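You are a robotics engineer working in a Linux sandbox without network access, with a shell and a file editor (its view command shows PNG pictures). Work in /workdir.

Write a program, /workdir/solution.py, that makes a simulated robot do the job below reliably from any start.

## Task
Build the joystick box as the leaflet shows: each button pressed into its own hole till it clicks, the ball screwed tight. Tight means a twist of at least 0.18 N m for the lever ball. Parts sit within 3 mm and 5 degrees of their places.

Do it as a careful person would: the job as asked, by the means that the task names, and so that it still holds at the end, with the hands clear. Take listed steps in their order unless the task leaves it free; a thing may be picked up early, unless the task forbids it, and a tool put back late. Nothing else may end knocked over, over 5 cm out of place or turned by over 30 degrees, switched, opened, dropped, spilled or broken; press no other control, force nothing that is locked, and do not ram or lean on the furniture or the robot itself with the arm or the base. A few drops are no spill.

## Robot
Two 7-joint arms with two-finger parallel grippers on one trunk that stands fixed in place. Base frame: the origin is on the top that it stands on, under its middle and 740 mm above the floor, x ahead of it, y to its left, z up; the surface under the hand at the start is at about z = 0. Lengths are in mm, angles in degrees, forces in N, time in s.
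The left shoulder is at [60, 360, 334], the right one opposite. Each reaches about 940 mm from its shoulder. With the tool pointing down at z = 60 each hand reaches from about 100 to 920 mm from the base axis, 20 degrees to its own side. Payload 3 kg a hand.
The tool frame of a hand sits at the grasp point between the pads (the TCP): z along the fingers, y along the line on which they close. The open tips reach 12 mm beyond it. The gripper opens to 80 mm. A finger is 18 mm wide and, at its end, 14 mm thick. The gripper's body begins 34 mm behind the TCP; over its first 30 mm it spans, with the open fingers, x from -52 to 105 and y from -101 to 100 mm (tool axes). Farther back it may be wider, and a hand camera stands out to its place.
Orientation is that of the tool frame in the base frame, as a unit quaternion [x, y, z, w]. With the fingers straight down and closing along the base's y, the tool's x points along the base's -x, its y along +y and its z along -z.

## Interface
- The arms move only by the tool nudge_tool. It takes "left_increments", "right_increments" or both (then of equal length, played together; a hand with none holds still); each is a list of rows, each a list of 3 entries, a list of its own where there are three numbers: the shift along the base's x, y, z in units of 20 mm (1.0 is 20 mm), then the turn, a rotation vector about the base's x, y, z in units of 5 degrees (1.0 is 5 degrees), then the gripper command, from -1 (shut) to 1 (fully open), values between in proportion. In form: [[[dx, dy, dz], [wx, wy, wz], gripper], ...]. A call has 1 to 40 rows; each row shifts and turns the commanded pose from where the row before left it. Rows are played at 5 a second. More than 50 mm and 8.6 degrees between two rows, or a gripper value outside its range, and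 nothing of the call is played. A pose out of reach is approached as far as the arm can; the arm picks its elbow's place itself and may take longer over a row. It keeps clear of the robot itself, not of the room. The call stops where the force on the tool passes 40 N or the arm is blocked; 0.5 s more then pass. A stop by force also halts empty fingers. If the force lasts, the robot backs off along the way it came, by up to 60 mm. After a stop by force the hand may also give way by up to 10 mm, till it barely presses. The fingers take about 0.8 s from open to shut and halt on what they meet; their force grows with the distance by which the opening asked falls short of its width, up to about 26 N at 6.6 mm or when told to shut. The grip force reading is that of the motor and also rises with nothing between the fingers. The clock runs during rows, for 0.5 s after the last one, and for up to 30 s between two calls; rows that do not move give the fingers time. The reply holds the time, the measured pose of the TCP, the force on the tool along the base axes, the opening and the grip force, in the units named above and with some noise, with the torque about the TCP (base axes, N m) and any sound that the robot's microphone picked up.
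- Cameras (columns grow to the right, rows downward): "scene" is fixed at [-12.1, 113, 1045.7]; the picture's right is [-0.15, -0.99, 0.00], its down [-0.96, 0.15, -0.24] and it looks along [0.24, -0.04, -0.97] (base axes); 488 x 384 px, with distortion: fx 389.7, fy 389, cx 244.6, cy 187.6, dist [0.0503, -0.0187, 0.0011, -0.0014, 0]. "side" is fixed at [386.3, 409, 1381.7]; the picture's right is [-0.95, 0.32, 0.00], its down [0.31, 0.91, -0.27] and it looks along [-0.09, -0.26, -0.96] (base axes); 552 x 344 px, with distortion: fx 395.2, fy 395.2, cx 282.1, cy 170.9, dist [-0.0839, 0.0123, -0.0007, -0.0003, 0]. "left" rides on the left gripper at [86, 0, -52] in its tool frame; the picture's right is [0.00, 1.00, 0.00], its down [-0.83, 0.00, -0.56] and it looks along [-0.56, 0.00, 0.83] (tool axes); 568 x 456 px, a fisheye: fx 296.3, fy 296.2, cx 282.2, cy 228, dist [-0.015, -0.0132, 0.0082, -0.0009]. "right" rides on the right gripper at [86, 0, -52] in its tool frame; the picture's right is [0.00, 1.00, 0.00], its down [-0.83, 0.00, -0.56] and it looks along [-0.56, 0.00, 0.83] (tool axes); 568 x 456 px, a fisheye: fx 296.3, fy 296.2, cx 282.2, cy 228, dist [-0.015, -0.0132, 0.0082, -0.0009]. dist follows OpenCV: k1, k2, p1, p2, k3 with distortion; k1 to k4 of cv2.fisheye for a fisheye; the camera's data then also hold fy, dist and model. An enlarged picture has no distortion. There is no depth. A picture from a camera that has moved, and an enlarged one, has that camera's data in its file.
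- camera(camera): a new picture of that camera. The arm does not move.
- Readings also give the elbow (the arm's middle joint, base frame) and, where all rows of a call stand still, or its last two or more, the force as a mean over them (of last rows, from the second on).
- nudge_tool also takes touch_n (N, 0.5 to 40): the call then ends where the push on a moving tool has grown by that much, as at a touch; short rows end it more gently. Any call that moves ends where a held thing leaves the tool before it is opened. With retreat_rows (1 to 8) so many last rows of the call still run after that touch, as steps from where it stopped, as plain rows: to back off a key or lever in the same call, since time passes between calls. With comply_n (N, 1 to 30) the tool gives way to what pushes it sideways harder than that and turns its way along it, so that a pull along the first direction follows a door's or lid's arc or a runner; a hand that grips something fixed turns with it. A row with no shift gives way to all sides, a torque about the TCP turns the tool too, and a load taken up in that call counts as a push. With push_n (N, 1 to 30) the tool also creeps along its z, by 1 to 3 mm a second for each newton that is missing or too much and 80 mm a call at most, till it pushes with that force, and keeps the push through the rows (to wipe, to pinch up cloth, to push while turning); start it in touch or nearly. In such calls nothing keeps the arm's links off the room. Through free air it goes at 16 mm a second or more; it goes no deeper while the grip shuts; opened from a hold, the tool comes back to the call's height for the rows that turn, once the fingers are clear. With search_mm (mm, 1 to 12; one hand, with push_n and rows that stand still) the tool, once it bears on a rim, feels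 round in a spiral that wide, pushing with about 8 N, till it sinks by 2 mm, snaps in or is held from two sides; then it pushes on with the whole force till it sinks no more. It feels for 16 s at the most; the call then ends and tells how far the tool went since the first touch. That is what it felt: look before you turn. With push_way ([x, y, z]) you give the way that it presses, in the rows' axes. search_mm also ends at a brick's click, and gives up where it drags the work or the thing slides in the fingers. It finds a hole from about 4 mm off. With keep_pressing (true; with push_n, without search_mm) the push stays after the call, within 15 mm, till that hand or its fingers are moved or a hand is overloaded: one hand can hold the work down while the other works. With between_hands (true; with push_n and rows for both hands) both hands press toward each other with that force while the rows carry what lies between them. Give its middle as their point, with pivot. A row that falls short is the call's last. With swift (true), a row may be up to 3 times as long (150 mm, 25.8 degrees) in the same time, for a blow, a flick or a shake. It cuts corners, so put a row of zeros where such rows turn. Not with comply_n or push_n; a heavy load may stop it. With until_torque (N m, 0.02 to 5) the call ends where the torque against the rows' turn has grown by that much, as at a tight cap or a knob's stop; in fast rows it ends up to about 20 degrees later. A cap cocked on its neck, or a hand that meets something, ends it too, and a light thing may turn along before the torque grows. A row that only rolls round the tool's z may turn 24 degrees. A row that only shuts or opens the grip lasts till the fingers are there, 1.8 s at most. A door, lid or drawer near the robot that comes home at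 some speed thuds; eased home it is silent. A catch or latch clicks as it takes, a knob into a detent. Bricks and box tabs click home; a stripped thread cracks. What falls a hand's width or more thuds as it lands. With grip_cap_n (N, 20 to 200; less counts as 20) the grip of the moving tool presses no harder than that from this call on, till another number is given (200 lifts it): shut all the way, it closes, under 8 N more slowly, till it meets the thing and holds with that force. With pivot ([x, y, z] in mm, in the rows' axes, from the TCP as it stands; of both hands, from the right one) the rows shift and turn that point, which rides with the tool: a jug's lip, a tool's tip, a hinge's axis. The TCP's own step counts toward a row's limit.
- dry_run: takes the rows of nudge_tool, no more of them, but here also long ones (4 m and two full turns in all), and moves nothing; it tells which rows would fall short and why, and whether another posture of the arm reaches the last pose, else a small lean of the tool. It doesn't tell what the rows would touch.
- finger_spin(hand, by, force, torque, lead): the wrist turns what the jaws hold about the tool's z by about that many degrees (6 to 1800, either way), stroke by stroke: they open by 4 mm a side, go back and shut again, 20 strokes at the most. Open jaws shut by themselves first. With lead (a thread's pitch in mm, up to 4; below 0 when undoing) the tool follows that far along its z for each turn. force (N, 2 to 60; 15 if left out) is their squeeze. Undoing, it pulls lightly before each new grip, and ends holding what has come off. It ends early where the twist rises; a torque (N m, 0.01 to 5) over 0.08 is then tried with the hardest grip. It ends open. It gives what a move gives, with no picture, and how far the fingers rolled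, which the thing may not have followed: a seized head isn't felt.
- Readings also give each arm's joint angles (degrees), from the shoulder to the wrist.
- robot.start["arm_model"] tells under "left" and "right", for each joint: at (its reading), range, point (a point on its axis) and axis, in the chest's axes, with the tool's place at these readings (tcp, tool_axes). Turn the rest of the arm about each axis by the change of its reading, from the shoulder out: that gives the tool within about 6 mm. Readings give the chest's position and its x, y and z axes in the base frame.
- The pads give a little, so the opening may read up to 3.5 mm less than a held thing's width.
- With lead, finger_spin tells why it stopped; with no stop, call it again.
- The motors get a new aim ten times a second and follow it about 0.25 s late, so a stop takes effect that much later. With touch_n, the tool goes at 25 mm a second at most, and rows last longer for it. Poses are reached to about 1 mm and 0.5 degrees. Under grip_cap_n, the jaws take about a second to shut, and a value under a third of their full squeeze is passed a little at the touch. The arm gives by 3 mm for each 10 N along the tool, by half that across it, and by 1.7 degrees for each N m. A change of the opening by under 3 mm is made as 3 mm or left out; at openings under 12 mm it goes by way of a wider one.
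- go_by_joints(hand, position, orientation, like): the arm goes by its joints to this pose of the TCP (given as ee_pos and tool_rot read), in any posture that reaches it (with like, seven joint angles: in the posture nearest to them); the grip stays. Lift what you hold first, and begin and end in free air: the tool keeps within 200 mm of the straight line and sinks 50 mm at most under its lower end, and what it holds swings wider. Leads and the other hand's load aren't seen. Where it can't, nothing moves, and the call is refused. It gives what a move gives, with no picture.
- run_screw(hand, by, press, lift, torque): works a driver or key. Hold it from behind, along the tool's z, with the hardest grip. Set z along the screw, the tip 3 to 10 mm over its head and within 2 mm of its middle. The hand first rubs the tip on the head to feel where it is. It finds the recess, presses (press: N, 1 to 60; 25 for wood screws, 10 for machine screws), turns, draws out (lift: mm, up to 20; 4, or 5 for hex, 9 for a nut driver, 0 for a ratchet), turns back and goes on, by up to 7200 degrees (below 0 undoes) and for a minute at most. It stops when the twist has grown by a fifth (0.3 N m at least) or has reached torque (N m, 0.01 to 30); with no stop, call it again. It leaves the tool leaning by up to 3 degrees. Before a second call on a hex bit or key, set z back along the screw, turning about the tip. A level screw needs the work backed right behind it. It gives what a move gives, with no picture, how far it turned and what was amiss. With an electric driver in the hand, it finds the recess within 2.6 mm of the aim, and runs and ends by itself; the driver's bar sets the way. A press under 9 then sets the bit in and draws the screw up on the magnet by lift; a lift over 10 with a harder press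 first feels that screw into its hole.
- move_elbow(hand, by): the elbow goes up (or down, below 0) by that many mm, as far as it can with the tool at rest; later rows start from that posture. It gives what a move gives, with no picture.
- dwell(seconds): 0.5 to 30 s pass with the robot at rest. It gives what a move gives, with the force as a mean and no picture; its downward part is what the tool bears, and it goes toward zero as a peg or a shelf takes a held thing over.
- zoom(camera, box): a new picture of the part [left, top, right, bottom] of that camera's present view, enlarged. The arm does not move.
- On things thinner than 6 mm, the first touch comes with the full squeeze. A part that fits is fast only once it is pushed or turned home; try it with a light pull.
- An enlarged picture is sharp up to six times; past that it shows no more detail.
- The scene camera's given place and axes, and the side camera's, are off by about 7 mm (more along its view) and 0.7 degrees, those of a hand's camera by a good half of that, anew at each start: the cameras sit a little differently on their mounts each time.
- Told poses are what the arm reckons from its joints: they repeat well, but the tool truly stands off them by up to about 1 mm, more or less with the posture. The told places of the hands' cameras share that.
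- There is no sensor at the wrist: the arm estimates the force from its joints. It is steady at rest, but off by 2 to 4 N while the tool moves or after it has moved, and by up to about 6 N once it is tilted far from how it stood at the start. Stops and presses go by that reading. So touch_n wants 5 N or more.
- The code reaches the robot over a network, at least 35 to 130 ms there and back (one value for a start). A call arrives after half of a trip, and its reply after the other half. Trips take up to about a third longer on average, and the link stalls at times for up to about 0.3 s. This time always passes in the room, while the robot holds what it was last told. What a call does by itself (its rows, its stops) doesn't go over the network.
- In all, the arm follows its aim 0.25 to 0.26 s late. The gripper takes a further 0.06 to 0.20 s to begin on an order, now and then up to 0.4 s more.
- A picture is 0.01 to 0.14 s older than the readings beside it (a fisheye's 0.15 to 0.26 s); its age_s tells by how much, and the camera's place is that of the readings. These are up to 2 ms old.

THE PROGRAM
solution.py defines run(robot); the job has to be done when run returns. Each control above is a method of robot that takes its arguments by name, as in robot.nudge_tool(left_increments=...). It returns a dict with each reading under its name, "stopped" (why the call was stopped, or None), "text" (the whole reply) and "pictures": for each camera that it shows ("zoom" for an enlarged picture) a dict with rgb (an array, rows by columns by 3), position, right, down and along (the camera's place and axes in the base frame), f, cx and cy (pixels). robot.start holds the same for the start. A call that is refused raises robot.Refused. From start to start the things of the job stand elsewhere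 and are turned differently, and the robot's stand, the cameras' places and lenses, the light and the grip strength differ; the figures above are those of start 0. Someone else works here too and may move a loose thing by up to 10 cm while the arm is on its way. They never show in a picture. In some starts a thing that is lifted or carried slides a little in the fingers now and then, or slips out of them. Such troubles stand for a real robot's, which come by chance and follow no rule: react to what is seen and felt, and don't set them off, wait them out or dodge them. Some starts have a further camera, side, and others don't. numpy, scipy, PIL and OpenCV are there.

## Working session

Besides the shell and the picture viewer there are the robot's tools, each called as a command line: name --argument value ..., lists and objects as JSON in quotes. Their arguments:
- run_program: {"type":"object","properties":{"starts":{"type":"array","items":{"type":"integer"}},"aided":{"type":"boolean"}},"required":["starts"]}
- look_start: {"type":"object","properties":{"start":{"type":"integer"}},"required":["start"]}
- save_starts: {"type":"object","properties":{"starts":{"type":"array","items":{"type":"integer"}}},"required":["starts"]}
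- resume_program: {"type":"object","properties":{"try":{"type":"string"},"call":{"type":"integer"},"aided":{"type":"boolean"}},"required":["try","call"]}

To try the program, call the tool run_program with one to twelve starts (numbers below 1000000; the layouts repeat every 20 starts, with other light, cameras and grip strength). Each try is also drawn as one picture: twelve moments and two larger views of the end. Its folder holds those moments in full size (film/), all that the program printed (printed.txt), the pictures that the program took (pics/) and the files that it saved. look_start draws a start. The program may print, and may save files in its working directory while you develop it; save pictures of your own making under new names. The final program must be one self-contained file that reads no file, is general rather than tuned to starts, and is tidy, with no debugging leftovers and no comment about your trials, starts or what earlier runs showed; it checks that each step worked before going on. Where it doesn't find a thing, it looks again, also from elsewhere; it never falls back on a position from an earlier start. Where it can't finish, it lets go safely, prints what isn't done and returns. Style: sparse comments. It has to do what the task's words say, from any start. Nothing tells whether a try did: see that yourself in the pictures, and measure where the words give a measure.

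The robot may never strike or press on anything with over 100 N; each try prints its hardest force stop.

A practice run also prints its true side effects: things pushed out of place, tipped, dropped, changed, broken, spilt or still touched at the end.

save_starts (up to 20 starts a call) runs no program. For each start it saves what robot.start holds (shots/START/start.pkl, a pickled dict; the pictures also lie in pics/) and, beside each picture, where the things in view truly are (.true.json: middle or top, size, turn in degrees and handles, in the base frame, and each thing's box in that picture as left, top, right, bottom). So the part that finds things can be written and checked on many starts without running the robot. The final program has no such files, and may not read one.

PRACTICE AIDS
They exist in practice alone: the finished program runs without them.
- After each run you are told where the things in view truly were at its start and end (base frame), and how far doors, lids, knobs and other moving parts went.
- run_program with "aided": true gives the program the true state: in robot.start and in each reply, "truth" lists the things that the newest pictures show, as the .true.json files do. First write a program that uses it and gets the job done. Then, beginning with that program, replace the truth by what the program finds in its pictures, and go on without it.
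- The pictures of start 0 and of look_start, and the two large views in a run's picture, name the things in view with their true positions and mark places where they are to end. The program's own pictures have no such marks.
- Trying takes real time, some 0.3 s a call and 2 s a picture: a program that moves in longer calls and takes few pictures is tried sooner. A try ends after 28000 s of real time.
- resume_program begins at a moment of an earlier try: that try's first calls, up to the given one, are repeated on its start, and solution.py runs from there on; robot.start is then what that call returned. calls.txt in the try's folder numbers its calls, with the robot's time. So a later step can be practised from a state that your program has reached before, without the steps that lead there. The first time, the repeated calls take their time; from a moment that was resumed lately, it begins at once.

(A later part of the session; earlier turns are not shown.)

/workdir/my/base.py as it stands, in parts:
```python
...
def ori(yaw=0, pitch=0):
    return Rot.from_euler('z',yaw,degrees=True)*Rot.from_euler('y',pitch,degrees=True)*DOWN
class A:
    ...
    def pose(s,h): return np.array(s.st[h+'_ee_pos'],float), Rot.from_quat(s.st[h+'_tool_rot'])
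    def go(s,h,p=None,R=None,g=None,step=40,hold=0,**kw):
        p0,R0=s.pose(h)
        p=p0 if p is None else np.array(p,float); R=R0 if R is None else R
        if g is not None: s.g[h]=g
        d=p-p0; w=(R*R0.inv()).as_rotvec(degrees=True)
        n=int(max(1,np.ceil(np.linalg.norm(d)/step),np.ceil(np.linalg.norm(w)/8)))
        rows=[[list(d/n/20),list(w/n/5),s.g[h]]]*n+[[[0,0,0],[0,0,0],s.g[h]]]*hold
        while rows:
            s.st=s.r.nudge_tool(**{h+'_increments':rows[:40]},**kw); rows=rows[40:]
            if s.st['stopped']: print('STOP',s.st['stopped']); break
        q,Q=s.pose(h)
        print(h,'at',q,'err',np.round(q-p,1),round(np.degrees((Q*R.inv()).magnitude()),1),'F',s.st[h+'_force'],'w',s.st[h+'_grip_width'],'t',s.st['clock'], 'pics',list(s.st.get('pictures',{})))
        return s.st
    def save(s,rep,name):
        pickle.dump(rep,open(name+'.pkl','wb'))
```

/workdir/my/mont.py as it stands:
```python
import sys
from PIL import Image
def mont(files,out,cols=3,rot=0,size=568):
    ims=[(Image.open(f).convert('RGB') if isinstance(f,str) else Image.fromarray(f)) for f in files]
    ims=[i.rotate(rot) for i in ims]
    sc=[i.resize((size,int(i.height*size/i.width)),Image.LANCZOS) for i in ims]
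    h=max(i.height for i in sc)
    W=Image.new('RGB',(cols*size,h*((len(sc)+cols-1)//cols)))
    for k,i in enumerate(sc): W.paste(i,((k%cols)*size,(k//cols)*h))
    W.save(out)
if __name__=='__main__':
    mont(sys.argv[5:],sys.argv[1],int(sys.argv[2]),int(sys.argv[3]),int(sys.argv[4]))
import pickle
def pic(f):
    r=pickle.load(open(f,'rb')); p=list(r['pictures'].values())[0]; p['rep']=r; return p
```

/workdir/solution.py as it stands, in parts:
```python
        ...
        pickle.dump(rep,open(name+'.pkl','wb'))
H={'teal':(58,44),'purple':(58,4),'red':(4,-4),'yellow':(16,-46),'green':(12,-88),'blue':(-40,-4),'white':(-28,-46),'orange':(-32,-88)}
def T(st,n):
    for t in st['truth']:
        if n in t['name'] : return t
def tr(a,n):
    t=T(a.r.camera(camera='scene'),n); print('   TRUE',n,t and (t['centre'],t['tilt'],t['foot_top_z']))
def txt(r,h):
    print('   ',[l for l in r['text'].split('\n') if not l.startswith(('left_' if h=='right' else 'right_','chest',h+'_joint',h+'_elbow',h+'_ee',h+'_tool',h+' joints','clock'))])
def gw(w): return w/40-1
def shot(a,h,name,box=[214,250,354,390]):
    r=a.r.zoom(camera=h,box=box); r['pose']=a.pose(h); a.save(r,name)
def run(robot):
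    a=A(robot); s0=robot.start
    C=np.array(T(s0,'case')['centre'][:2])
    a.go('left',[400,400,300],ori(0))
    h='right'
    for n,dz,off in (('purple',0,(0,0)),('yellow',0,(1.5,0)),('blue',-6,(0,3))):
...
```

run_program --starts '[0]' --aided true

```text
start 0: the program ran to its end; ended at 83 s after 84 calls; force stops 0; side effects: none; picture: runs/005_start0/film.png
truly, at the start (base frame, mm): shaft sleeve middle [448.0, 341.0, 25.0], turned 175.0 degrees; dust washer middle [325.0, 361.0, 22.0], turned 90.0 degrees; large red arcade button middle [227.0, -95.0, 24.0], turned -146.0 degrees; large yellow arcade button middle [409.0, -63.0, 24.0], turned -78.0 degrees; large green arcade button middle [262.0, -32.0, 24.0], turned 108.0 degrees; large blue arcade button middle [430.0, -226.0, 24.0], turned -93.0 degrees; large white arcade button middle [113.0, -128.0, 15.0], turned 81.0 degrees; large orange arcade button middle [487.0, -134.0, 24.0], turned -144.0 degrees; small teal arcade button middle [317.0, -281.0, 13.0], turned 169.0 degrees; small purple arcade button middle [524.0, -57.0, 24.0], turned -83.0 degrees; lever ball middle [348.0, 472.0, 26.0], turned 154.0 degrees; joystick box leaflet middle [650.0, 135.0, 133.0], turned -90.0 degrees; joystick case middle [385.0, 135.0, 55.0], turned -90.0 degrees; peg rest middle [325.0, 395.0, 17.0], turned -90.0 degrees; grey project board middle [375.0, 135.0, 5.0], turned -90.0 degrees
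truly, at the end (base frame, mm): shaft sleeve middle [448.0, 341.0, 25.0], turned 175.0 degrees; dust washer middle [325.0, 361.0, 22.0], turned 90.0 degrees; large red arcade button middle [227.0, -95.0, 24.0], turned -146.0 degrees; large yellow arcade button middle [401.0, 90.0, 54.0], turned -79.0 degrees; large green arcade button middle [262.0, -32.0, 24.0], turned 108.0 degrees; large blue arcade button middle [345.0, 131.0, 54.0], turned -98.0 degrees; large white arcade button middle [113.0, -128.0, 15.0], turned 81.0 degrees; large orange arcade button middle [487.0, -134.0, 24.0], turned -144.0 degrees; small teal arcade button middle [317.0, -281.0, 13.0], turned 169.0 degrees; small purple arcade button middle [443.0, 140.0, 54.0], turned -82.0 degrees; lever ball middle [348.0, 472.0, 26.0], turned 154.0 degrees; joystick case middle [385.0, 136.0, 55.0], turned -90.0 degrees; grey project board middle [375.0, 135.0, 5.0], turned -90.0 degrees; peg rest middle [325.0, 395.0, 17.0], turned -90.0 degrees; joystick box leaflet middle [650.0, 135.0, 133.0], turned -90.0 degrees
 row 4 (right hand): the force on the tool changed by as much as was asked; the commanded pose now lies on the row's line, as far along as the tool got"]
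   TRUE blue ([346.0, 134.0, 74.0], 0, [59.0, 89.0])
    ['right_force: [0.4, -1.2, 1.7]', 'right_mean force: [-0.3, -0.86, 7.14]', 'right_torque: [0.18, 0.13, 0.1]', 'right_grip_width: 32.8', 'right_grasp_force: 25.7', 'the right tool went since the first touch: [-0.9, -3.2, -13.2]', 'stopped in row 3 (right hand): it sank and bears again, or is held from two sides; the commanded pose is now the measured one']
[344.1 131.2  71. ]
   TRUE blue ([345.0, 131.0, 61.0], 1, [46.0, 76.0])
right at [344.1 131.2  71.1] err [0.  0.  0.1] 0.1 F [-0.1, -0.7, 0.7] w 43.7 t 72.7 pics []
    ['right_force: [-0.1, -0.7, 0.7]', 'right_mean force: [0.03, -0.73, 0.81]', 'right_torque: [0.09, 0.07, 0.19]', 'right_grip_width: 43.7', 'right_grasp_force: 0.1']
   TRUE blue ([345.0, 131.0, 55.0], 0, [40.0, 70.0])
right at [345.3 134.7 108.8] err [ 0.3  0.7 -0.2] 0.1 F [-0.5, -0.2, 0.2] w 43.7 t 73.6 pics []
right at [345.2 133.7 109.1] err [-0.1 -1.   0.3] 0.0 F [-0.2, -0.3, 0.2] w 0.0 t 75.8 pics []
STOP stopped in row 13 (right hand): the force on the tool changed by as much as was asked; the commanded pose now lies on the row's line, as far along as the tool got
right at [345.8 135.1  82.6] err [0.8 1.1 6.6] 0.2 F [0.0, -2.1, 1.8] w 0.0 t 78.9 pics []
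    ['right_force: [0.0, -2.1, 1.8]', 'right_torque: [0.27, 0.14, 0.12]', 'right_grip_width: 0.0', 'right_grasp_force: 18.0', "stopped in row 13 (right hand): the force on the tool changed by as much as was asked; the commanded pose now lies on the row's line, as far along as the tool got"]
   TRUE blue ([346.0, 131.0, 55.0], 0, [40.0, 70.0])
right at [345.7 135.4  82.3] err [0.7 1.4 6.3] 0.5 F [-0.3, -3.0, 15.1] w 0.0 t 80.6 pics []
    ['right_force: [-0.3, -3.0, 15.1]', 'right_mean force: [-0.42, -3.53, 14.67]', 'right_torque: [0.17, 0.19, 0.11]', 'right_grip_width: 0.0', 'right_grasp_force: 18.3']
   TRUE blue ([346.0, 132.0, 55.0], 0, [40.0, 70.0])
right at [344.9 135.2  81.1] err [-0.1  1.2  5.1] 0.2 F [-1.1, -3.2, 24.2] w 0.0 t 82.3 pics []
    ['right_force: [-1.1, -3.2, 24.2]', 'right_mean force: [-1.6, -3.94, 25.66]', 'right_torque: [0.07, 0.17, 0.15]', 'right_grip_width: 0.0', 'right_grasp_force: 17.7', 'heard: snap']
   TRUE blue ([345.0, 131.0, 54.0], 0, [39.0, 69.0])
right at [344.1 130.6 137.6] err [ -0.9  -3.4 -12.4] 0.5 F [-0.5, -1.6, 0.2] w 0.0 t 83.3 pics []
```

```bash
cd /workdir && cat runs/005*/printed.txt | sed 's/right_//g; s/ pics \[\]//' | cut -c1-330
```

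```text
left at [399.8 399.9 300. ] err [-0.2 -0.1  0. ] 0.3 F [1.4, -1.0, 1.9] w 80.0 t 1.4
right at [503.5 -57.7 200. ] err [-0.5 -0.7  0. ] 0.1 F [1.7, -0.1, 0.6] w 49.9 t 2.7
right at [524.5 -56.8  79.9] err [ 0.5  0.2 -0.1] 0.1 F [-0.1, -0.2, 1.1] w 49.9 t 4.1
right at [523.5 -56.6  39.5] err [-0.5  0.4  0.5] 0.0 F [0.8, -0.1, 0.9] w 49.9 t 5.7
right at [523.5 -56.6  39.5] err [0. 0. 0.] 0.0 F [0.9, -0.1, 1.1] w 26.9 t 8.1
    ['force: [0.9, -0.1, 1.1]', 'mean force: [0.84, -0.06, 1.06]', 'torque: [-0.02, 0.21, 0.13]', 'grip_width: 26.9', 'grasp_force: 25.5']
right at [524.  -57.1 120.4] err [ 0.  -0.1  0.4] 0.0 F [-0.6, -0.2, -0.6] w 26.9 t 9.3
   TRUE purple ([525.0, -58.0, 105.0], 0, [90.0, 120.0])
right at [442.6 139.3 118.9] err [-0.4  0.3 -1.1] 0.1 F [0.0, 0.8, 1.2] w 26.9 t 11.4
right at [444.  138.2  93.1] err [ 1.  -0.8  0.1] 0.0 F [-1.2, -0.1, 0.2] w 26.9 t 12.5
   TRUE purple ([445.0, 138.0, 78.0], 0, [62.0, 93.0])
right at [443.  139.3  80.9] err [ 0.   0.3 -0.1] 0.0 F [-0.6, -0.9, 1.1] w 26.9 t 14.3
    ['force: [-0.6, -0.9, 1.1]', 'torque: [0.07, 0.16, 0.09]', 'grip_width: 26.9', 'grasp_force: 25.8']
   TRUE purple ([443.0, 139.0, 65.0], 1, [50.0, 81.0])
right at [443.  139.3  81. ] err [0.  0.  0.1] 0.0 F [-0.7, -0.9, 1.2] w 44.1 t 16.4
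    ['force: [-0.7, -0.9, 1.2]', 'mean force: [-0.62, -0.94, 1.2]', 'torque: [0.07, 0.17, 0.07]', 'grip_width: 44.1', 'grasp_force: 0.0']
   TRUE purple ([443.0, 139.0, 55.0], 0, [40.0, 70.0])
right at [443.3 139.1 109.8] err [0.3 0.1 0.8] 0.0 F [0.1, -1.4, 0.4] w 44.1 t 17.3
right at [443.1 139.2 108.6] err [-0.2  0.1 -1.2] 0.0 F [-0.8, -1.4, 0.6] w 0.0 t 19.5
STOP stopped in row 12 (right hand): the force on the tool changed by as much as was asked; the commanded pose now lies on the row's line, as far along as the tool got
right at [443.1 139.7  82.3] err [0.1 0.7 6.3] 0.0 F [0.2, 0.1, 2.4] w 0.0 t 22.5
    ['force: [0.2, 0.1, 2.4]', 'torque: [0.12, 0.11, 0.11]', 'grip_width: 0.0', 'grasp_force: 19.8', "stopped in row 12 (right hand): the force on the tool changed by as much as was asked; the commanded pose now lies on the row's line, as far along as the tool got"]
   TRUE purple ([443.0, 140.0, 55.0], 0, [40.0, 70.0])
right at [443.2 139.7  82. ] err [0.2 0.7 6. ] 0.3 F [-2.3, -2.1, 13.2] w 0.0 t 24.2
    ['force: [-2.3, -2.1, 13.2]', 'mean force: [-2.3, -2.14, 13.23]', 'torque: [0.09, 0.13, 0.1]', 'grip_width: 0.0', 'grasp_force: 20.0']
   TRUE purple ([443.0, 140.0, 55.0], 0, [40.0, 70.0])
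right at [442.9 139.3  81. ] err [-0.1  0.3  5. ] 0.3 F [-5.4, -6.3, 24.8] w 0.0 t 25.9
    ['force: [-5.4, -6.3, 24.8]', 'mean force: [-5.39, -5.79, 24.73]', 'torque: [-0.02, 0.36, 0.01]', 'grip_width: 0.0', 'grasp_force: 20.1', 'heard: snap']
   TRUE purple ([443.0, 139.0, 54.0], 0, [39.0, 69.0])
right at [443.2 137.6 138.9] err [  0.2  -1.4 -11.1] 0.3 F [0.9, -0.7, 0.0] w 0.0 t 26.9
right at [388.8 -62.3 199.9] err [-0.2  0.7 -0.1] 0.2 F [0.0, 1.8, -0.2] w 50.3 t 28.8
right at [408.6 -63.6  80. ] err [-0.4 -0.6  0. ] 0.1 F [0.1, 0.2, 0.5] w 50.3 t 30.2
right at [409.2 -62.7  38.8] err [ 0.2  0.3 -0.2] 0.1 F [-1.0, -1.0, 0.6] w 50.3 t 31.8
right at [409.2 -62.7  38.8] err [0. 0. 0.] 0.1 F [-1.0, -1.0, 0.7] w 32.8 t 34.2
    ['force: [-1.0, -1.0, 0.7]', 'mean force: [-1.01, -0.99, 0.68]', 'torque: [0.08, 0.08, 0.2]', 'grip_width: 32.8', 'grasp_force: 25.9']
right at [408.9 -62.9 120.2] err [-0.1  0.1  0.2] 0.3 F [-0.4, -1.0, -0.1] w 32.8 t 35.3
   TRUE yellow ([409.0, -63.0, 105.0], 0, [90.0, 120.0])
right at [402.   89.5 119.8] err [-0.5  0.5 -0.2] 0.3 F [0.0, -2.0, 0.1] w 32.8 t 36.9
right at [403.3  88.2  92.8] err [ 0.8 -0.8 -0.2] 0.5 F [-1.3, -0.4, 0.2] w 32.8 t 38.0
   TRUE yellow ([403.0, 88.0, 78.0], 0, [63.0, 93.0])
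right at [402.5  89.2  81.8] err [0.  0.2 0.8] 0.4 F [0.4, 0.0, 0.7] w 32.8 t 39.6
    ['force: [0.4, 0.0, 0.7]', 'torque: [0.06, 0.24, 0.11]', 'grip_width: 32.8', 'grasp_force: 25.3']
   TRUE yellow ([402.0, 89.0, 67.0], 2, [51.0, 83.0])
right at [402.5  89.2  81.3] err [ 0.   0.  -0.5] 0.0 F [1.0, -0.6, 0.8] w 43.7 t 41.6
    ['force: [1.0, -0.6, 0.8]', 'mean force: [0.93, -0.59, 0.83]', 'torque: [0.12, 0.24, 0.12]', 'grip_width: 43.7', 'grasp_force: 0.1']
   TRUE yellow ([401.0, 89.0, 55.0], 0, [40.0, 70.0])
right at [402.2  89.  108.8] err [-0.3  0.  -0.2] 0.5 F [0.1, -0.3, 0.4] w 43.7 t 42.5
right at [402.4  89.  108.7] err [ 0.2  0.  -0.1] 0.0 F [0.1, -0.3, 0.6] w 0.0 t 44.8
STOP stopped in row 11 (right hand): the force on the tool changed by as much as was asked; the commanded pose now lies on the row's line, as far along as the tool got
right at [402.6  89.1  82.3] err [0.1 0.1 6.3] 0.2 F [-0.1, -1.6, 1.7] w 0.0 t 47.7
    ['force: [-0.1, -1.6, 1.7]', 'torque: [0.19, 0.13, 0.05]', 'grip_width: 0.0', 'grasp_force: 20.4', "stopped in row 11 (right hand): the force on the tool changed by as much as was asked; the commanded pose now lies on the row's line, as far along as the tool got"]
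   TRUE yellow ([401.0, 90.0, 55.0], 0, [40.0, 70.0])
right at [402.9  89.4  82.1] err [0.4 0.4 6.1] 0.2 F [-3.6, -6.6, 14.9] w 0.0 t 49.4
    ['force: [-3.6, -6.6, 14.9]', 'mean force: [-3.71, -6.53, 14.95]', 'torque: [0.11, 0.21, 0.07]', 'grip_width: 0.0', 'grasp_force: 20.3']
   TRUE yellow ([401.0, 90.0, 55.0], 0, [40.0, 70.0])
right at [402.7  88.9  81.1] err [ 0.2 -0.1  5.1] 0.4 F [-7.1, -10.7, 27.5] w 0.0 t 51.0
    ['force: [-7.1, -10.7, 27.5]', 'mean force: [-6.99, -10.66, 27.21]', 'torque: [-0.03, 0.23, 0.04]', 'grip_width: 0.0', 'grasp_force: 20.0', 'heard: snap']
   TRUE yellow ([401.0, 89.0, 54.0], 0, [39.0, 69.0])
right at [401.9  88.3 139.4] err [ -0.6  -0.7 -10.6] 0.3 F [0.0, -1.5, -0.7] w 0.0 t 52.1
right at [ 409.7 -225.   199.5] err [-0.3  1.  -0.5] 0.4 F [-0.6, -0.1, -0.5] w 50.3 t 54.7
right at [ 430.8 -225.9   79.6] err [ 0.8  0.1 -0.4] 0.6 F [0.5, -1.9, 2.0] w 50.3 t 56.1
right at [ 429.6 -225.5   33. ] err [-0.4  0.5  0. ] 0.3 F [0.3, -1.5, 0.9] w 50.3 t 57.6
right at [ 429.6 -225.5   33. ] err [0. 0. 0.] 0.0 F [0.3, -1.5, 1.0] w 32.8 t 60.0
    ['force: [0.3, -1.5, 1.0]', 'mean force: [0.29, -1.5, 0.98]', 'torque: [0.22, 0.15, 0.23]', 'grip_width: 32.8', 'grasp_force: 25.9']
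right at [ 429.2 -227.   120.2] err [-0.8 -1.   0.2] 0.3 F [-0.9, -1.6, -0.1] w 32.8 t 61.2
   TRUE blue ([429.0, -227.0, 111.0], 0, [96.0, 126.0])
right at [345.6 134.5 119.7] err [ 0.6  0.5 -0.3] 0.2 F [0.8, -2.0, -0.2] w 32.8 t 64.0
right at [345.6 133.6  87.3] err [ 0.6 -0.4  0.3] 0.2 F [0.3, -0.4, 0.7] w 32.8 t 65.1
   TRUE blue ([346.0, 133.0, 77.0], 0, [62.0, 92.0])
STOP stopped in row 4 (right hand): the force on the tool changed by as much as was asked; the commanded pose now lies on the row's line, as far along as the tool got
right at [344.8 134.1  84.3] err [-0.2  0.1  7.3] 0.2 F [-0.3, 0.0, 1.1] w 32.8 t 66.6
    ['force: [-0.3, 0.0, 1.1]', 'torque: [-0.02, 0.13, 0.08]', 'grip_width: 32.8', 'grasp_force: 25.9', "stopped in row 4 (right hand): the force on the tool changed by as much as was asked; the commanded pose now lies on the row's line, as far along as the tool got"]
   TRUE blue ([346.0, 134.0, 74.0], 0, [59.0, 89.0])
    ['force: [0.4, -1.2, 1.7]', 'mean force: [-0.3, -0.86, 7.14]', 'torque: [0.18, 0.13, 0.1]', 'grip_width: 32.8', 'grasp_force: 25.7', 'the right tool went since the first touch: [-0.9, -3.2, -13.2]', 'stopped in row 3 (right hand): it sank and bears again, or is held from two sides; the commanded pose is now the measured one'
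[344.1 131.2  71. ]
   TRUE blue ([345.0, 131.0, 61.0], 1, [46.0, 76.0])
right at [344.1 131.2  71.1] err [0.  0.  0.1] 0.1 F [-0.1, -0.7, 0.7] w 43.7 t 72.7
    ['force: [-0.1, -0.7, 0.7]', 'mean force: [0.03, -0.73, 0.81]', 'torque: [0.09, 0.07, 0.19]', 'grip_width: 43.7', 'grasp_force: 0.1']
   TRUE blue ([345.0, 131.0, 55.0], 0, [40.0, 70.0])
right at [345.3 134.7 108.8] err [ 0.3  0.7 -0.2] 0.1 F [-0.5, -0.2, 0.2] w 43.7 t 73.6
right at [345.2 133.7 109.1] err [-0.1 -1.   0.3] 0.0 F [-0.2, -0.3, 0.2] w 0.0 t 75.8
STOP stopped in row 13 (right hand): the force on the tool changed by as much as was asked; the commanded pose now lies on the row's line, as far along as the tool got
right at [345.8 135.1  82.6] err [0.8 1.1 6.6] 0.2 F [0.0, -2.1, 1.8] w 0.0 t 78.9
    ['force: [0.0, -2.1, 1.8]', 'torque: [0.27, 0.14, 0.12]', 'grip_width: 0.0', 'grasp_force: 18.0', "stopped in row 13 (right hand): the force on the tool changed by as much as was asked; the commanded pose now lies on the row's line, as far along as the tool got"]
   TRUE blue ([346.0, 131.0, 55.0], 0, [40.0, 70.0])
right at [345.7 135.4  82.3] err [0.7 1.4 6.3] 0.5 F [-0.3, -3.0, 15.1] w 0.0 t 80.6
    ['force: [-0.3, -3.0, 15.1]', 'mean force: [-0.42, -3.53, 14.67]', 'torque: [0.17, 0.19, 0.11]', 'grip_width: 0.0', 'grasp_force: 18.3']
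   TRUE blue ([346.0, 132.0, 55.0], 0, [40.0, 70.0])
right at [344.9 135.2  81.1] err [-0.1  1.2  5.1] 0.2 F [-1.1, -3.2, 24.2] w 0.0 t 82.3
    ['force: [-1.1, -3.2, 24.2]', 'mean force: [-1.6, -3.94, 25.66]', 'torque: [0.07, 0.17, 0.15]', 'grip_width: 0.0', 'grasp_force: 17.7', 'heard: snap']
   TRUE blue ([345.0, 131.0, 54.0], 0, [39.0, 69.0])
right at [344.1 130.6 137.6] err [ -0.9  -3.4 -12.4] 0.5 F [-0.5, -1.6, 0.2] w 0.0 t 83.3
```

```bash
cd /workdir
python3 - <<'E'
s=open('my/base.py').read()
s=s.replace("s.n=0","s.n=0; s.c={h:s.pose(h) for h in s.g}")
s=s.replace("p0,R0=s.pose(h)\n","p0,R0=s.c[h]\n")
s=s.replace("        q,Q=s.pose(h)\n","        q,Q=s.pose(h); s.c[h]=(q,R) if s.st['stopped'] else (p,R)\n")
s=s.replace(", 'pics',list(s.st.get('pictures',{})))",")").replace("print('STOP',s.st['stopped'])","print('STOP',s.st['stopped'][:90])")
s+='''
H={'teal':(58,44),'purple':(58,4),'red':(4,-4),'yellow':(16,-46),'green':(12,-88),'blue':(-40,-4),'white':(-28,-46),'orange':(-32,-88)}
def T(st,n):
    for t in st['truth']:
        if n in t['name'] : return t
def tr(a,n,cam='scene'):
    r=a.r.camera(camera=cam)
    for m in n.split():
        t=T(r,m); print('   TRUE',m,t and (t['centre'],t['yaw'],t['tilt'],t['foot_top_z']))
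def txt(r,h):
    print('   ',[l.replace(h+'_','') for l in r['text'].split('\\n') if not l.startswith(('left_' if h=='right' else 'right_','chest',h+'_joint',h+'_elbow',h+'_ee',h+'_tool',h+'_force','clock'))])
def gw(w): return w/40-1
def shot(a,h,name,box=[214,250,354,390]):
    r=a.r.zoom(camera=h,box=box); r['pose']=a.pose(h); a.save(r,name)
'''
open('my/base.py','w').write(s)
E
cat my/base.py > solution.py; cat >> solution.py <<'E'
def run(robot):
    a=A(robot); s0=robot.start
    C=np.array(T(s0,'case')['centre'][:2]); S=C+[-12,88]
    a.go('right',[400,-300,300],ori(0))
    h='left'
    b=np.array(T(s0,'sleeve')['centre'])
    a.go(h,[b[0],b[1],150],ori(0),g=gw(40))
    for d in ([.5,0,0],[.5,0,0],[-.5,0,0],[-.5,0,0],[0,.5,0],[0,-.3,0],[0,0,.5],[0,0,0]):
        a.go(h,a.c[h][0]+d)
    a.go(h,[b[0],b[1],36],ori(0),hold=2)
    txt(a.go(h,None,None,g=-1,hold=1),h)
    a.go(h,[b[0],b[1],150]); shot(a,h,'slheld'); tr(a,'sleeve',h)
    a.go(h,[*S,150]); a.go(h,[*S,131],hold=2); shot(a,h,'slover'); tr(a,'sleeve',h)
    txt(a.go(h,[*S,85],step=5,touch_n=8),h); tr(a,'sleeve',h); shot(a,h,'slin')
    a.go(h,None,None,g=gw(30),hold=3); tr(a,'sleeve',h)
    a.go(h,[*S,150],g=gw(55))
    b=np.array(T(s0,'washer')['centre'])
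    a.go(h,[b[0],b[1],150]); a.go(h,[b[0],b[1],30],hold=2); shot(a,h,'wpre')
    txt(a.go(h,None,None,g=-1,hold=6),h); shot(a,h,'wgrip')
    a.go(h,[b[0],b[1],150]); shot(a,h,'wheld'); tr(a,'washer',h)
    a.go(h,[*S,150]); a.go(h,[*S,113],hold=2); shot(a,h,'wover'); tr(a,'washer',h)
    txt(a.go(h,[*S,73],step=5,touch_n=8),h); tr(a,'washer',h); shot(a,h,'win')
    a.go(h,None,None,g=gw(55),hold=3); tr(a,'washer sleeve',h)
    a.go(h,[*S,150]); shot(a,h,'wdone',[184,150,384,350])
    b=np.array(T(s0,'ball')['centre'])
    a.go(h,[b[0],b[1],150]); a.go(h,[b[0],b[1],25],hold=2)
    txt(a.go(h,None,None,g=-1,hold=6),h)
    a.go(h,[b[0],b[1],150]); shot(a,h,'bheld'); tr(a,'ball',h)
    a.go(h,[*S,150]); a.go(h,[*S,122],hold=2); shot(a,h,'bover'); tr(a,'ball',h)
    txt(a.go(h,[*S,105],step=3,touch_n=6),h); tr(a,'ball',h); shot(a,h,'bin')
    for k in range(3):
        r=a.st=robot.finger_spin(hand=h,by=1800,force=15,torque=0.25,lead=1.0)
        txt(r,h); print(a.pose(h)[0],r['clock'],r['stopped']); tr(a,'ball case',h); shot(a,h,f'b{k}')
    a.c[h]=a.pose(h)
    a.go(h,[*S,170]); shot(a,h,'bdone',[184,150,384,350])
E
```

```text
(no output)
```

run_program --starts '[0]' --aided true

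```text
start 0: the program ran to its end; ended at 59 s after 68 calls; force stops 0; side effects: none; picture: runs/006_start0/film.png
truly, at the start (base frame, mm): shaft sleeve middle [448.0, 341.0, 25.0], turned 175.0 degrees; dust washer middle [325.0, 361.0, 22.0], turned 90.0 degrees; large red arcade button middle [227.0, -95.0, 24.0], turned -146.0 degrees; large yellow arcade button middle [409.0, -63.0, 24.0], turned -78.0 degrees; large green arcade button middle [262.0, -32.0, 24.0], turned 108.0 degrees; large blue arcade button middle [430.0, -226.0, 24.0], turned -93.0 degrees; large white arcade button middle [113.0, -128.0, 15.0], turned 81.0 degrees; large orange arcade button middle [487.0, -134.0, 24.0], turned -144.0 degrees; small teal arcade button middle [317.0, -281.0, 13.0], turned 169.0 degrees; small purple arcade button middle [524.0, -57.0, 24.0], turned -83.0 degrees; lever ball middle [348.0, 472.0, 26.0], turned 154.0 degrees; joystick box leaflet middle [650.0, 135.0, 133.0], turned -90.0 degrees; joystick case middle [385.0, 135.0, 55.0], turned -90.0 degrees; peg rest middle [325.0, 395.0, 17.0], turned -90.0 degrees; grey project board middle [375.0, 135.0, 5.0], turned -90.0 degrees
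truly, at the end (base frame, mm): shaft sleeve middle [373.0, 223.0, 75.0], turned 156.0 degrees; dust washer middle [373.0, 221.0, 89.0], turned 90.0 degrees; large red arcade button middle [227.0, -95.0, 24.0], turned -146.0 degrees; large yellow arcade button middle [409.0, -63.0, 24.0], turned -78.0 degrees; large green arcade button middle [262.0, -32.0, 24.0], turned 108.0 degrees; large blue arcade button middle [430.0, -226.0, 24.0], turned -93.0 degrees; large white arcade button middle [113.0, -128.0, 15.0], turned 81.0 degrees; large orange arcade button middle [487.0, -134.0, 24.0], turned -144.0 degrees; small teal arcade button middle [317.0, -281.0, 13.0], turned 169.0 degrees; small purple arcade button middle [524.0, -57.0, 24.0], turned -83.0 degrees; lever ball middle [424.0, 419.0, 26.0], turned 154.0 degrees; joystick case middle [385.0, 135.0, 55.0], turned -90.0 degrees; grey project board middle [375.0, 135.0, 5.0], turned -90.0 degrees; peg rest middle [325.0, 392.0, 17.0], turned -90.0 degrees; joystick box leaflet middle [650.0, 135.0, 133.0], turned -90.0 degrees
] w 55.0 t 40.0
left at [347.2 472.1  25.2] err [-0.8  0.1  0.2] 0.0 F [-0.7, 1.0, -0.8] w 55.0 t 41.8
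left at [347.2 472.2  25.3] err [-0.8  0.2  0.3] 0.0 F [-0.3, 1.0, -0.6] w 0.0 t 44.4
    ['mean force: [-0.44, 1.08, -0.59]', 'torque: [-0.04, -0.09, 0.12]', 'grip_width: 0.0', 'grasp_force: 19.8', "left joints allow a turn about the tool's z of: [120.0, -200.0]"]
left at [347.2 472.2 150.4] err [-0.8  0.2  0.4] 0.1 F [-0.4, 1.2, 0.0] w 0.0 t 45.8
   TRUE ball ([424.0, 419.0, 26.0], 154.0, 0, [9.0, 42.0])
left at [371.9 223.  150.2] err [-1.1  0.   0.2] 0.1 F [-0.7, 1.4, 0.2] w 0.0 t 48.1
left at [372.  223.3 122.1] err [-1.   0.3  0.1] 0.0 F [0.6, 2.0, 1.1] w 0.0 t 49.2
   TRUE ball ([424.0, 419.0, 26.0], 154.0, 0, [9.0, 42.0])
STOP stopped in row 6 (left hand): the force on the tool changed by as much as was asked; the c
left at [372.3 223.2 112.3] err [-0.7  0.2  7.3] 0.0 F [0.6, 1.1, -0.2] w 0.0 t 51.1
    ['torque: [-0.07, 0.03, 0.03]', 'grip_width: 0.0', 'grasp_force: 20.1', "left joints allow a turn about the tool's z of: [220.0, -70.0]", "stopped in row 6 (left hand): the force on the tool changed by as much as was asked; the commanded pose now lies on the row's line, as far along as the tool got"]
   TRUE ball ([424.0, 419.0, 26.0], 154.0, 0, [9.0, 42.0])
    ['mean force: [0.44, 1.17, -0.34]', 'torque: [-0.04, 0.03, 0.05]', 'grip_width: 0.0', 'grasp_force: 20.2', 'fingers rolled: 0.0', 'strokes: 0', 'stopped: the jaws are shut, and hold nothing']
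[372.3 223.2 112.3] 53.4 the jaws are shut, and hold nothing
   TRUE ball ([424.0, 419.0, 26.0], 154.0, 0, [9.0, 42.0])
   TRUE case ([385.0, 135.0, 55.0], -90.0, 0, [9.0, 100.0])
    ['mean force: [0.43, 1.18, -0.36]', 'torque: [-0.06, 0.02, 0.02]', 'grip_width: 0.0', 'grasp_force: 20.5', 'fingers rolled: 0.0', 'strokes: 0', 'stopped: the jaws are shut, and hold nothing']
[372.3 223.2 112.3] 55.6 the jaws are shut, and hold nothing
   TRUE ball ([424.0, 419.0, 26.0], 154.0, 0, [9.0, 42.0])
   TRUE case ([385.0, 135.0, 55.0], -90.0, 0, [9.0, 100.0])
    ['mean force: [0.42, 1.2, -0.38]', 'torque: [-0.07, 0.03, 0.04]', 'grip_width: 0.0', 'grasp_force: 19.7', 'fingers rolled: 0.0', 'strokes: 0', 'stopped: the jaws are shut, and hold nothing']
[372.3 223.2 112.3] 57.9 the jaws are shut, and hold nothing
   TRUE ball ([424.0, 419.0, 26.0], 154.0, 0, [9.0, 42.0])
   TRUE case ([385.0, 135.0, 55.0], -90.0, 0, [9.0, 100.0])
left at [372.7 222.6 170.7] err [-0.3 -0.4  0.7] 0.1 F [-0.4, 0.5, -1.4] w 0.0 t 59.0
```

```bash
cd /workdir && head -52 runs/006*/printed.txt | cut -c1-400; python3 -c "
import sys; sys.path.insert(0,'my')
from mont import *
d='runs/006_start0/'
mont([pic(d+n+'.pkl')['rgb'] for n in ['slheld','slover','slin','wgrip','wheld','wover','win','wdone','bheld','bin','b2','bdone']],'my/m1.png',4,180,430)"
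```

```text
right at [ 400.8 -298.9  300. ] err [0.8 1.1 0. ] 0.1 F [0.2, -1.0, 1.5] w 80.0 t 2.9
left at [447.6 341.  149.8] err [-0.4  0.  -0.2] 0.2 F [0.2, 0.5, 1.9] w 40.2 t 4.3
left at [448.4 341.  149.8] err [-0.1  0.  -0.2] 0.1 F [-0.2, 0.4, 1.2] w 40.2 t 5.0
left at [448.4 341.1 150. ] err [-0.6  0.1  0. ] 0.1 F [0.0, 0.5, 1.2] w 40.2 t 5.8
left at [448.4 341.1 149.9] err [-0.1  0.1 -0.1] 0.1 F [0.0, 0.5, 1.4] w 40.2 t 6.6
left at [448.4 341.1 149.9] err [ 0.4  0.1 -0.1] 0.1 F [0.0, 0.4, 1.4] w 40.2 t 7.4
left at [448.4 341.1 149.9] err [ 0.4 -0.4 -0.1] 0.1 F [-0.2, 0.5, 1.2] w 40.2 t 8.2
left at [448.4 341.1 149.9] err [ 0.4 -0.1 -0.1] 0.1 F [0.0, 0.5, 1.3] w 40.2 t 8.9
left at [448.5 340.7 150.9] err [ 0.5 -0.5  0.4] 0.1 F [-0.1, 0.2, 1.0] w 40.2 t 9.7
left at [448.4 340.7 150.8] err [ 0.4 -0.5  0.3] 0.1 F [-0.1, 0.3, 0.9] w 40.2 t 10.5
left at [448.3 340.7  36.1] err [ 0.3 -0.3  0.1] 0.0 F [-0.3, 0.3, 1.1] w 40.2 t 12.1
left at [448.3 340.7  36.1] err [ 0.3 -0.3  0.1] 0.0 F [-0.3, 0.2, 1.1] w 13.3 t 13.4
    ['mean force: [-0.33, 0.26, 1.14]', 'torque: [0.15, -0.09, 0.05]', 'grip_width: 13.3', 'grasp_force: 26.0', "left joints allow a turn about the tool's z of: [260.0, -160.0]"]
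left at [448.1 340.8 150.2] err [ 0.1 -0.2  0.2] 0.0 F [1.9, 0.5, 0.2] w 13.3 t 14.6
   TRUE sleeve ([448.0, 341.0, 139.0], 175.0, 0, [123.0, 155.0])
left at [372.7 222.7 149.8] err [-0.3 -0.3 -0.2] 0.1 F [0.6, 1.3, 1.1] w 12.5 t 16.2
left at [373.  222.5 130.7] err [ 0.  -0.5 -0.3] 0.0 F [0.2, 1.4, 1.4] w 12.5 t 17.4
   TRUE sleeve ([373.0, 222.0, 120.0], 156.0, 0, [104.0, 136.0])
STOP stopped in row 10 (left hand): the force on the tool changed by as much as was asked; the 
left at [373.2 222.8  86.1] err [ 0.2 -0.2  1.1] 0.0 F [-0.2, 0.5, 0.6] w 12.5 t 20.4
    ['torque: [0.13, -0.07, 0.04]', 'grip_width: 12.5', 'grasp_force: 26.2', "left joints allow a turn about the tool's z of: [230.0, -90.0]", "stopped in row 10 (left hand): the force on the tool changed by as much as was asked; the commanded pose now lies on the row's line, as far along as the tool got"]
   TRUE sleeve ([373.0, 223.0, 75.0], 156.0, 0, [59.0, 91.0])
left at [373.2 222.8  86.1] err [0. 0. 0.] 0.0 F [-0.2, 0.0, 0.7] w 29.6 t 22.2
   TRUE sleeve ([373.0, 223.0, 75.0], 156.0, 0, [59.0, 91.0])
left at [372.4 223.3 150.1] err [-0.6  0.3  0.1] 0.1 F [1.1, 0.3, 0.2] w 54.6 t 23.4
left at [325.7 357.2 150.1] err [ 0.7 -3.8  0.1] 0.2 F [1.1, -0.1, 0.7] w 54.6 t 25.6
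left at [326.1 356.3  30.2] err [ 1.1 -4.7  0.2] 0.0 F [0.0, 1.0, 0.4] w 54.6 t 27.1
left at [326.1 356.3  30.2] err [ 1.1 -4.7  0.2] 0.0 F [0.1, 1.0, 0.5] w 37.1 t 29.6
    ['mean force: [0.04, 1.01, 0.56]', 'torque: [-0.14, -0.04, -0.07]', 'grip_width: 37.1', 'grasp_force: 26.0', "left joints allow a turn about the tool's z of: [120.0, -180.0]"]
left at [326.2 356.1 150.4] err [ 1.2 -4.9  0.4] 0.0 F [0.5, 0.2, 0.1] w 37.1 t 30.8
   TRUE washer ([325.0, 356.0, 142.0], 90.0, 0, [141.0, 143.0])
left at [374.2 218.  150.3] err [ 1.2 -5.   0.3] 0.0 F [1.2, 0.2, 0.5] w 37.1 t 32.4
left at [374.1 219.1 113.1] err [ 1.1 -3.9  0.1] 0.0 F [1.3, 1.3, 0.1] w 37.1 t 33.5
   TRUE washer ([373.0, 219.0, 105.0], 90.0, 0, [104.0, 106.0])
STOP stopped in row 4 (left hand): the force on the tool changed by as much as was asked; the c
left at [374.6 218.6 100. ] err [ 1.6 -4.4 27. ] 0.1 F [0.9, 1.3, 1.3] w 37.1 t 35.2
    ['torque: [-0.06, -0.01, 0.04]', 'grip_width: 37.1', 'grasp_force: 26.3', "left joints allow a turn about the tool's z of: [220.0, -40.0]", "stopped in row 4 (left hand): the force on the tool changed by as much as was asked; the commanded pose now lies on the row's line, as far along as the tool got"]
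   TRUE washer ([373.0, 219.0, 92.0], 90.0, 1, [91.0, 93.0])
left at [374.6 218.6 100. ] err [0. 0. 0.] 0.0 F [0.8, 1.4, 0.2] w 55.0 t 36.9
   TRUE washer ([373.0, 221.0, 89.0], 88.0, 45, [75.0, 103.0])
   TRUE sleeve ([373.0, 223.0, 75.0], 156.0, 1, [59.0, 91.0])
left at [372.  222.7 150.7] err [-1.  -0.3  0.7] 0.2 F [-0.1, 0.5, 0.1] w 55.0 t 38.0
left at [347.  472.5 150.2] err [-1.   0.5  0.2] 0.3 F [1.2, 0.6, 1.0] w 55.0 t 40.0
left at [347.2 472.1  25.2] err [-0.8  0.1  0.2] 0.0 F [-0.7, 1.0, -0.8] w 55.0 t 41.8
left at [347.2 472.2  25.3] err [-0.8  0.2  0.3] 0.0 F [-0.3, 1.0, -0.6] w 0.0 t 44.4
    ['mean force: [-0.44, 1.08, -0.59]', 'torque: [-0.04, -0.09, 0.12]', 'grip_width: 0.0', 'grasp_force: 19.8', "left joints allow a turn about the tool's z of: [120.0, -200.0]"]
left at [347.2 472.2 150.4] err [-0.8  0.2  0.4] 0.1 F [-0.4, 1.2, 0.0] w 0.0 t 45.8
   TRUE ball ([424.0, 419.0, 26.0], 154.0, 0, [9.0, 42.0])
left at [371.9 223.  150.2] err [-1.1  0.   0.2] 0.1 F [-0.7, 1.4, 0.2] w 0.0 t 48.1
left at [372.  223.3 122.1] err [-1.   0.3  0.1] 0.0 F [0.6, 2.0, 1.1] w 0.0 t 49.2
   TRUE ball ([424.0, 419.0, 26.0], 154.0, 0, [9.0, 42.0])
STOP stopped in row 6 (left hand): the force on the tool changed by as much as was asked; the c
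```

View /workdir/my/m1.png

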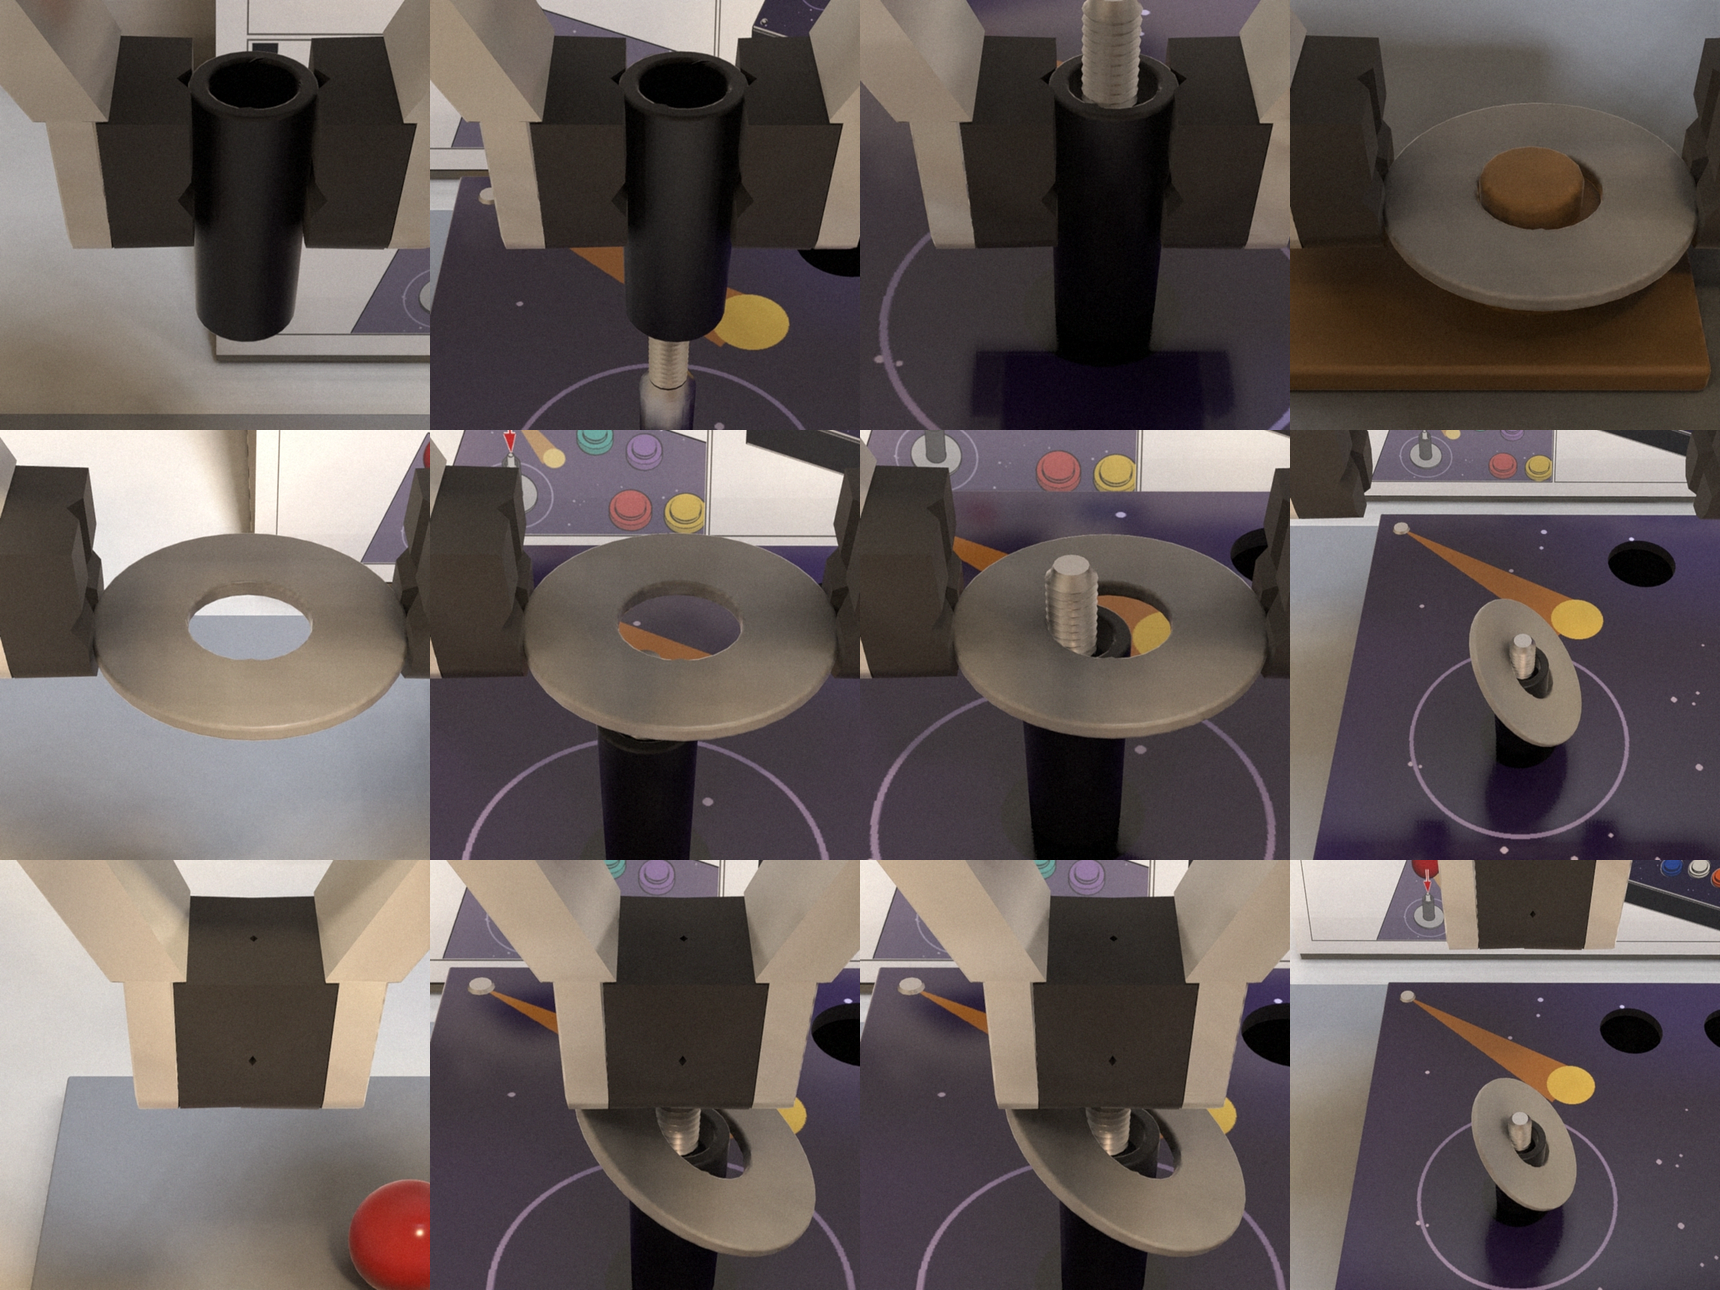

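```bash
cd /workdir
python3 - <<'E'
s=open('my/base.py').read()
s=s.replace("        return s.st\n","        if not s.st['stopped'] and np.linalg.norm(q-p)>1.5 and not kw:\n            print('   REBASE',s.st['text'].split('\\n')[-3:]); s.c[h]=(q,R); return s.go(h,p,R,hold=1)\n        return s.st\n")
open('my/base.py','w').write(s)
E
cat my/base.py > solution.py; cat >> solution.py <<'E'
def now(a,n,h): return np.array(T(a.r.camera(camera=h),n)['centre'])
def run(robot):
    a=A(robot); s0=robot.start
    C=np.array(T(s0,'case')['centre'][:2]); S=C+[-12,88]
    a.go('right',[400,-300,300],ori(0))
    h='left'
    b=np.array(T(s0,'sleeve')['centre'])
    a.go(h,[b[0],b[1],150],ori(0),g=gw(40))
    a.go(h,[b[0],b[1],36],ori(0),hold=2)
    a.go(h,None,None,g=-1,hold=1)
    a.go(h,[b[0],b[1],150])
    a.go(h,[*S,150]); a.go(h,[*S,131],hold=2)
    a.go(h,[*S,85],step=5,touch_n=8)
    a.go(h,None,None,g=gw(30),hold=3); tr(a,'sleeve',h)
    a.go(h,[*S,150],g=gw(55))
    b=np.array(T(s0,'washer')['centre'])
    txt(a.go(h,[b[0],b[1],150]),h); print(a.st['left_joint angles']); a.go(h,[b[0],b[1],30],hold=2)
    a.go(h,None,None,g=-1,hold=6)
    a.go(h,[b[0],b[1],150]); 
    a.go(h,[*S,150]); a.go(h,[*S,113],hold=2); tr(a,'washer',h)
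    txt(a.go(h,[*S,73],step=5,touch_n=8),h); tr(a,'washer',h); shot(a,h,'win')
    a.go(h,None,None,g=gw(55),hold=3); tr(a,'washer sleeve',h)
    a.go(h,[*S,150]); shot(a,h,'wdone',[184,150,384,350])
    b=np.array(T(s0,'ball')['centre'])
    a.go(h,[b[0],b[1],150]); b=now(a,'ball','side'); a.go(h,[b[0],b[1],100]); b=now(a,'ball',h);  a.go(h,[b[0],b[1],25],hold=2)
    txt(a.go(h,None,None,g=-1,hold=6),h)
    a.go(h,[b[0],b[1],150]); shot(a,h,'bheld'); tr(a,'ball',h)
    a.go(h,[*S,150]); a.go(h,[*S,122],hold=2); shot(a,h,'bover'); tr(a,'ball',h)
    txt(a.go(h,[*S,105],step=3,touch_n=6),h); tr(a,'ball',h); shot(a,h,'bin')
    for k in range(3):
        r=a.st=robot.finger_spin(hand=h,by=1800,force=15,torque=0.25,lead=1.0)
        txt(r,h); print(a.pose(h)[0],r['clock'],r['stopped']); tr(a,'ball case',h); shot(a,h,f'b{k}')
    a.c[h]=a.pose(h)
    a.go(h,[*S,170]); shot(a,h,'bdone',[184,150,384,350])
E
```

```text
(no output)
```

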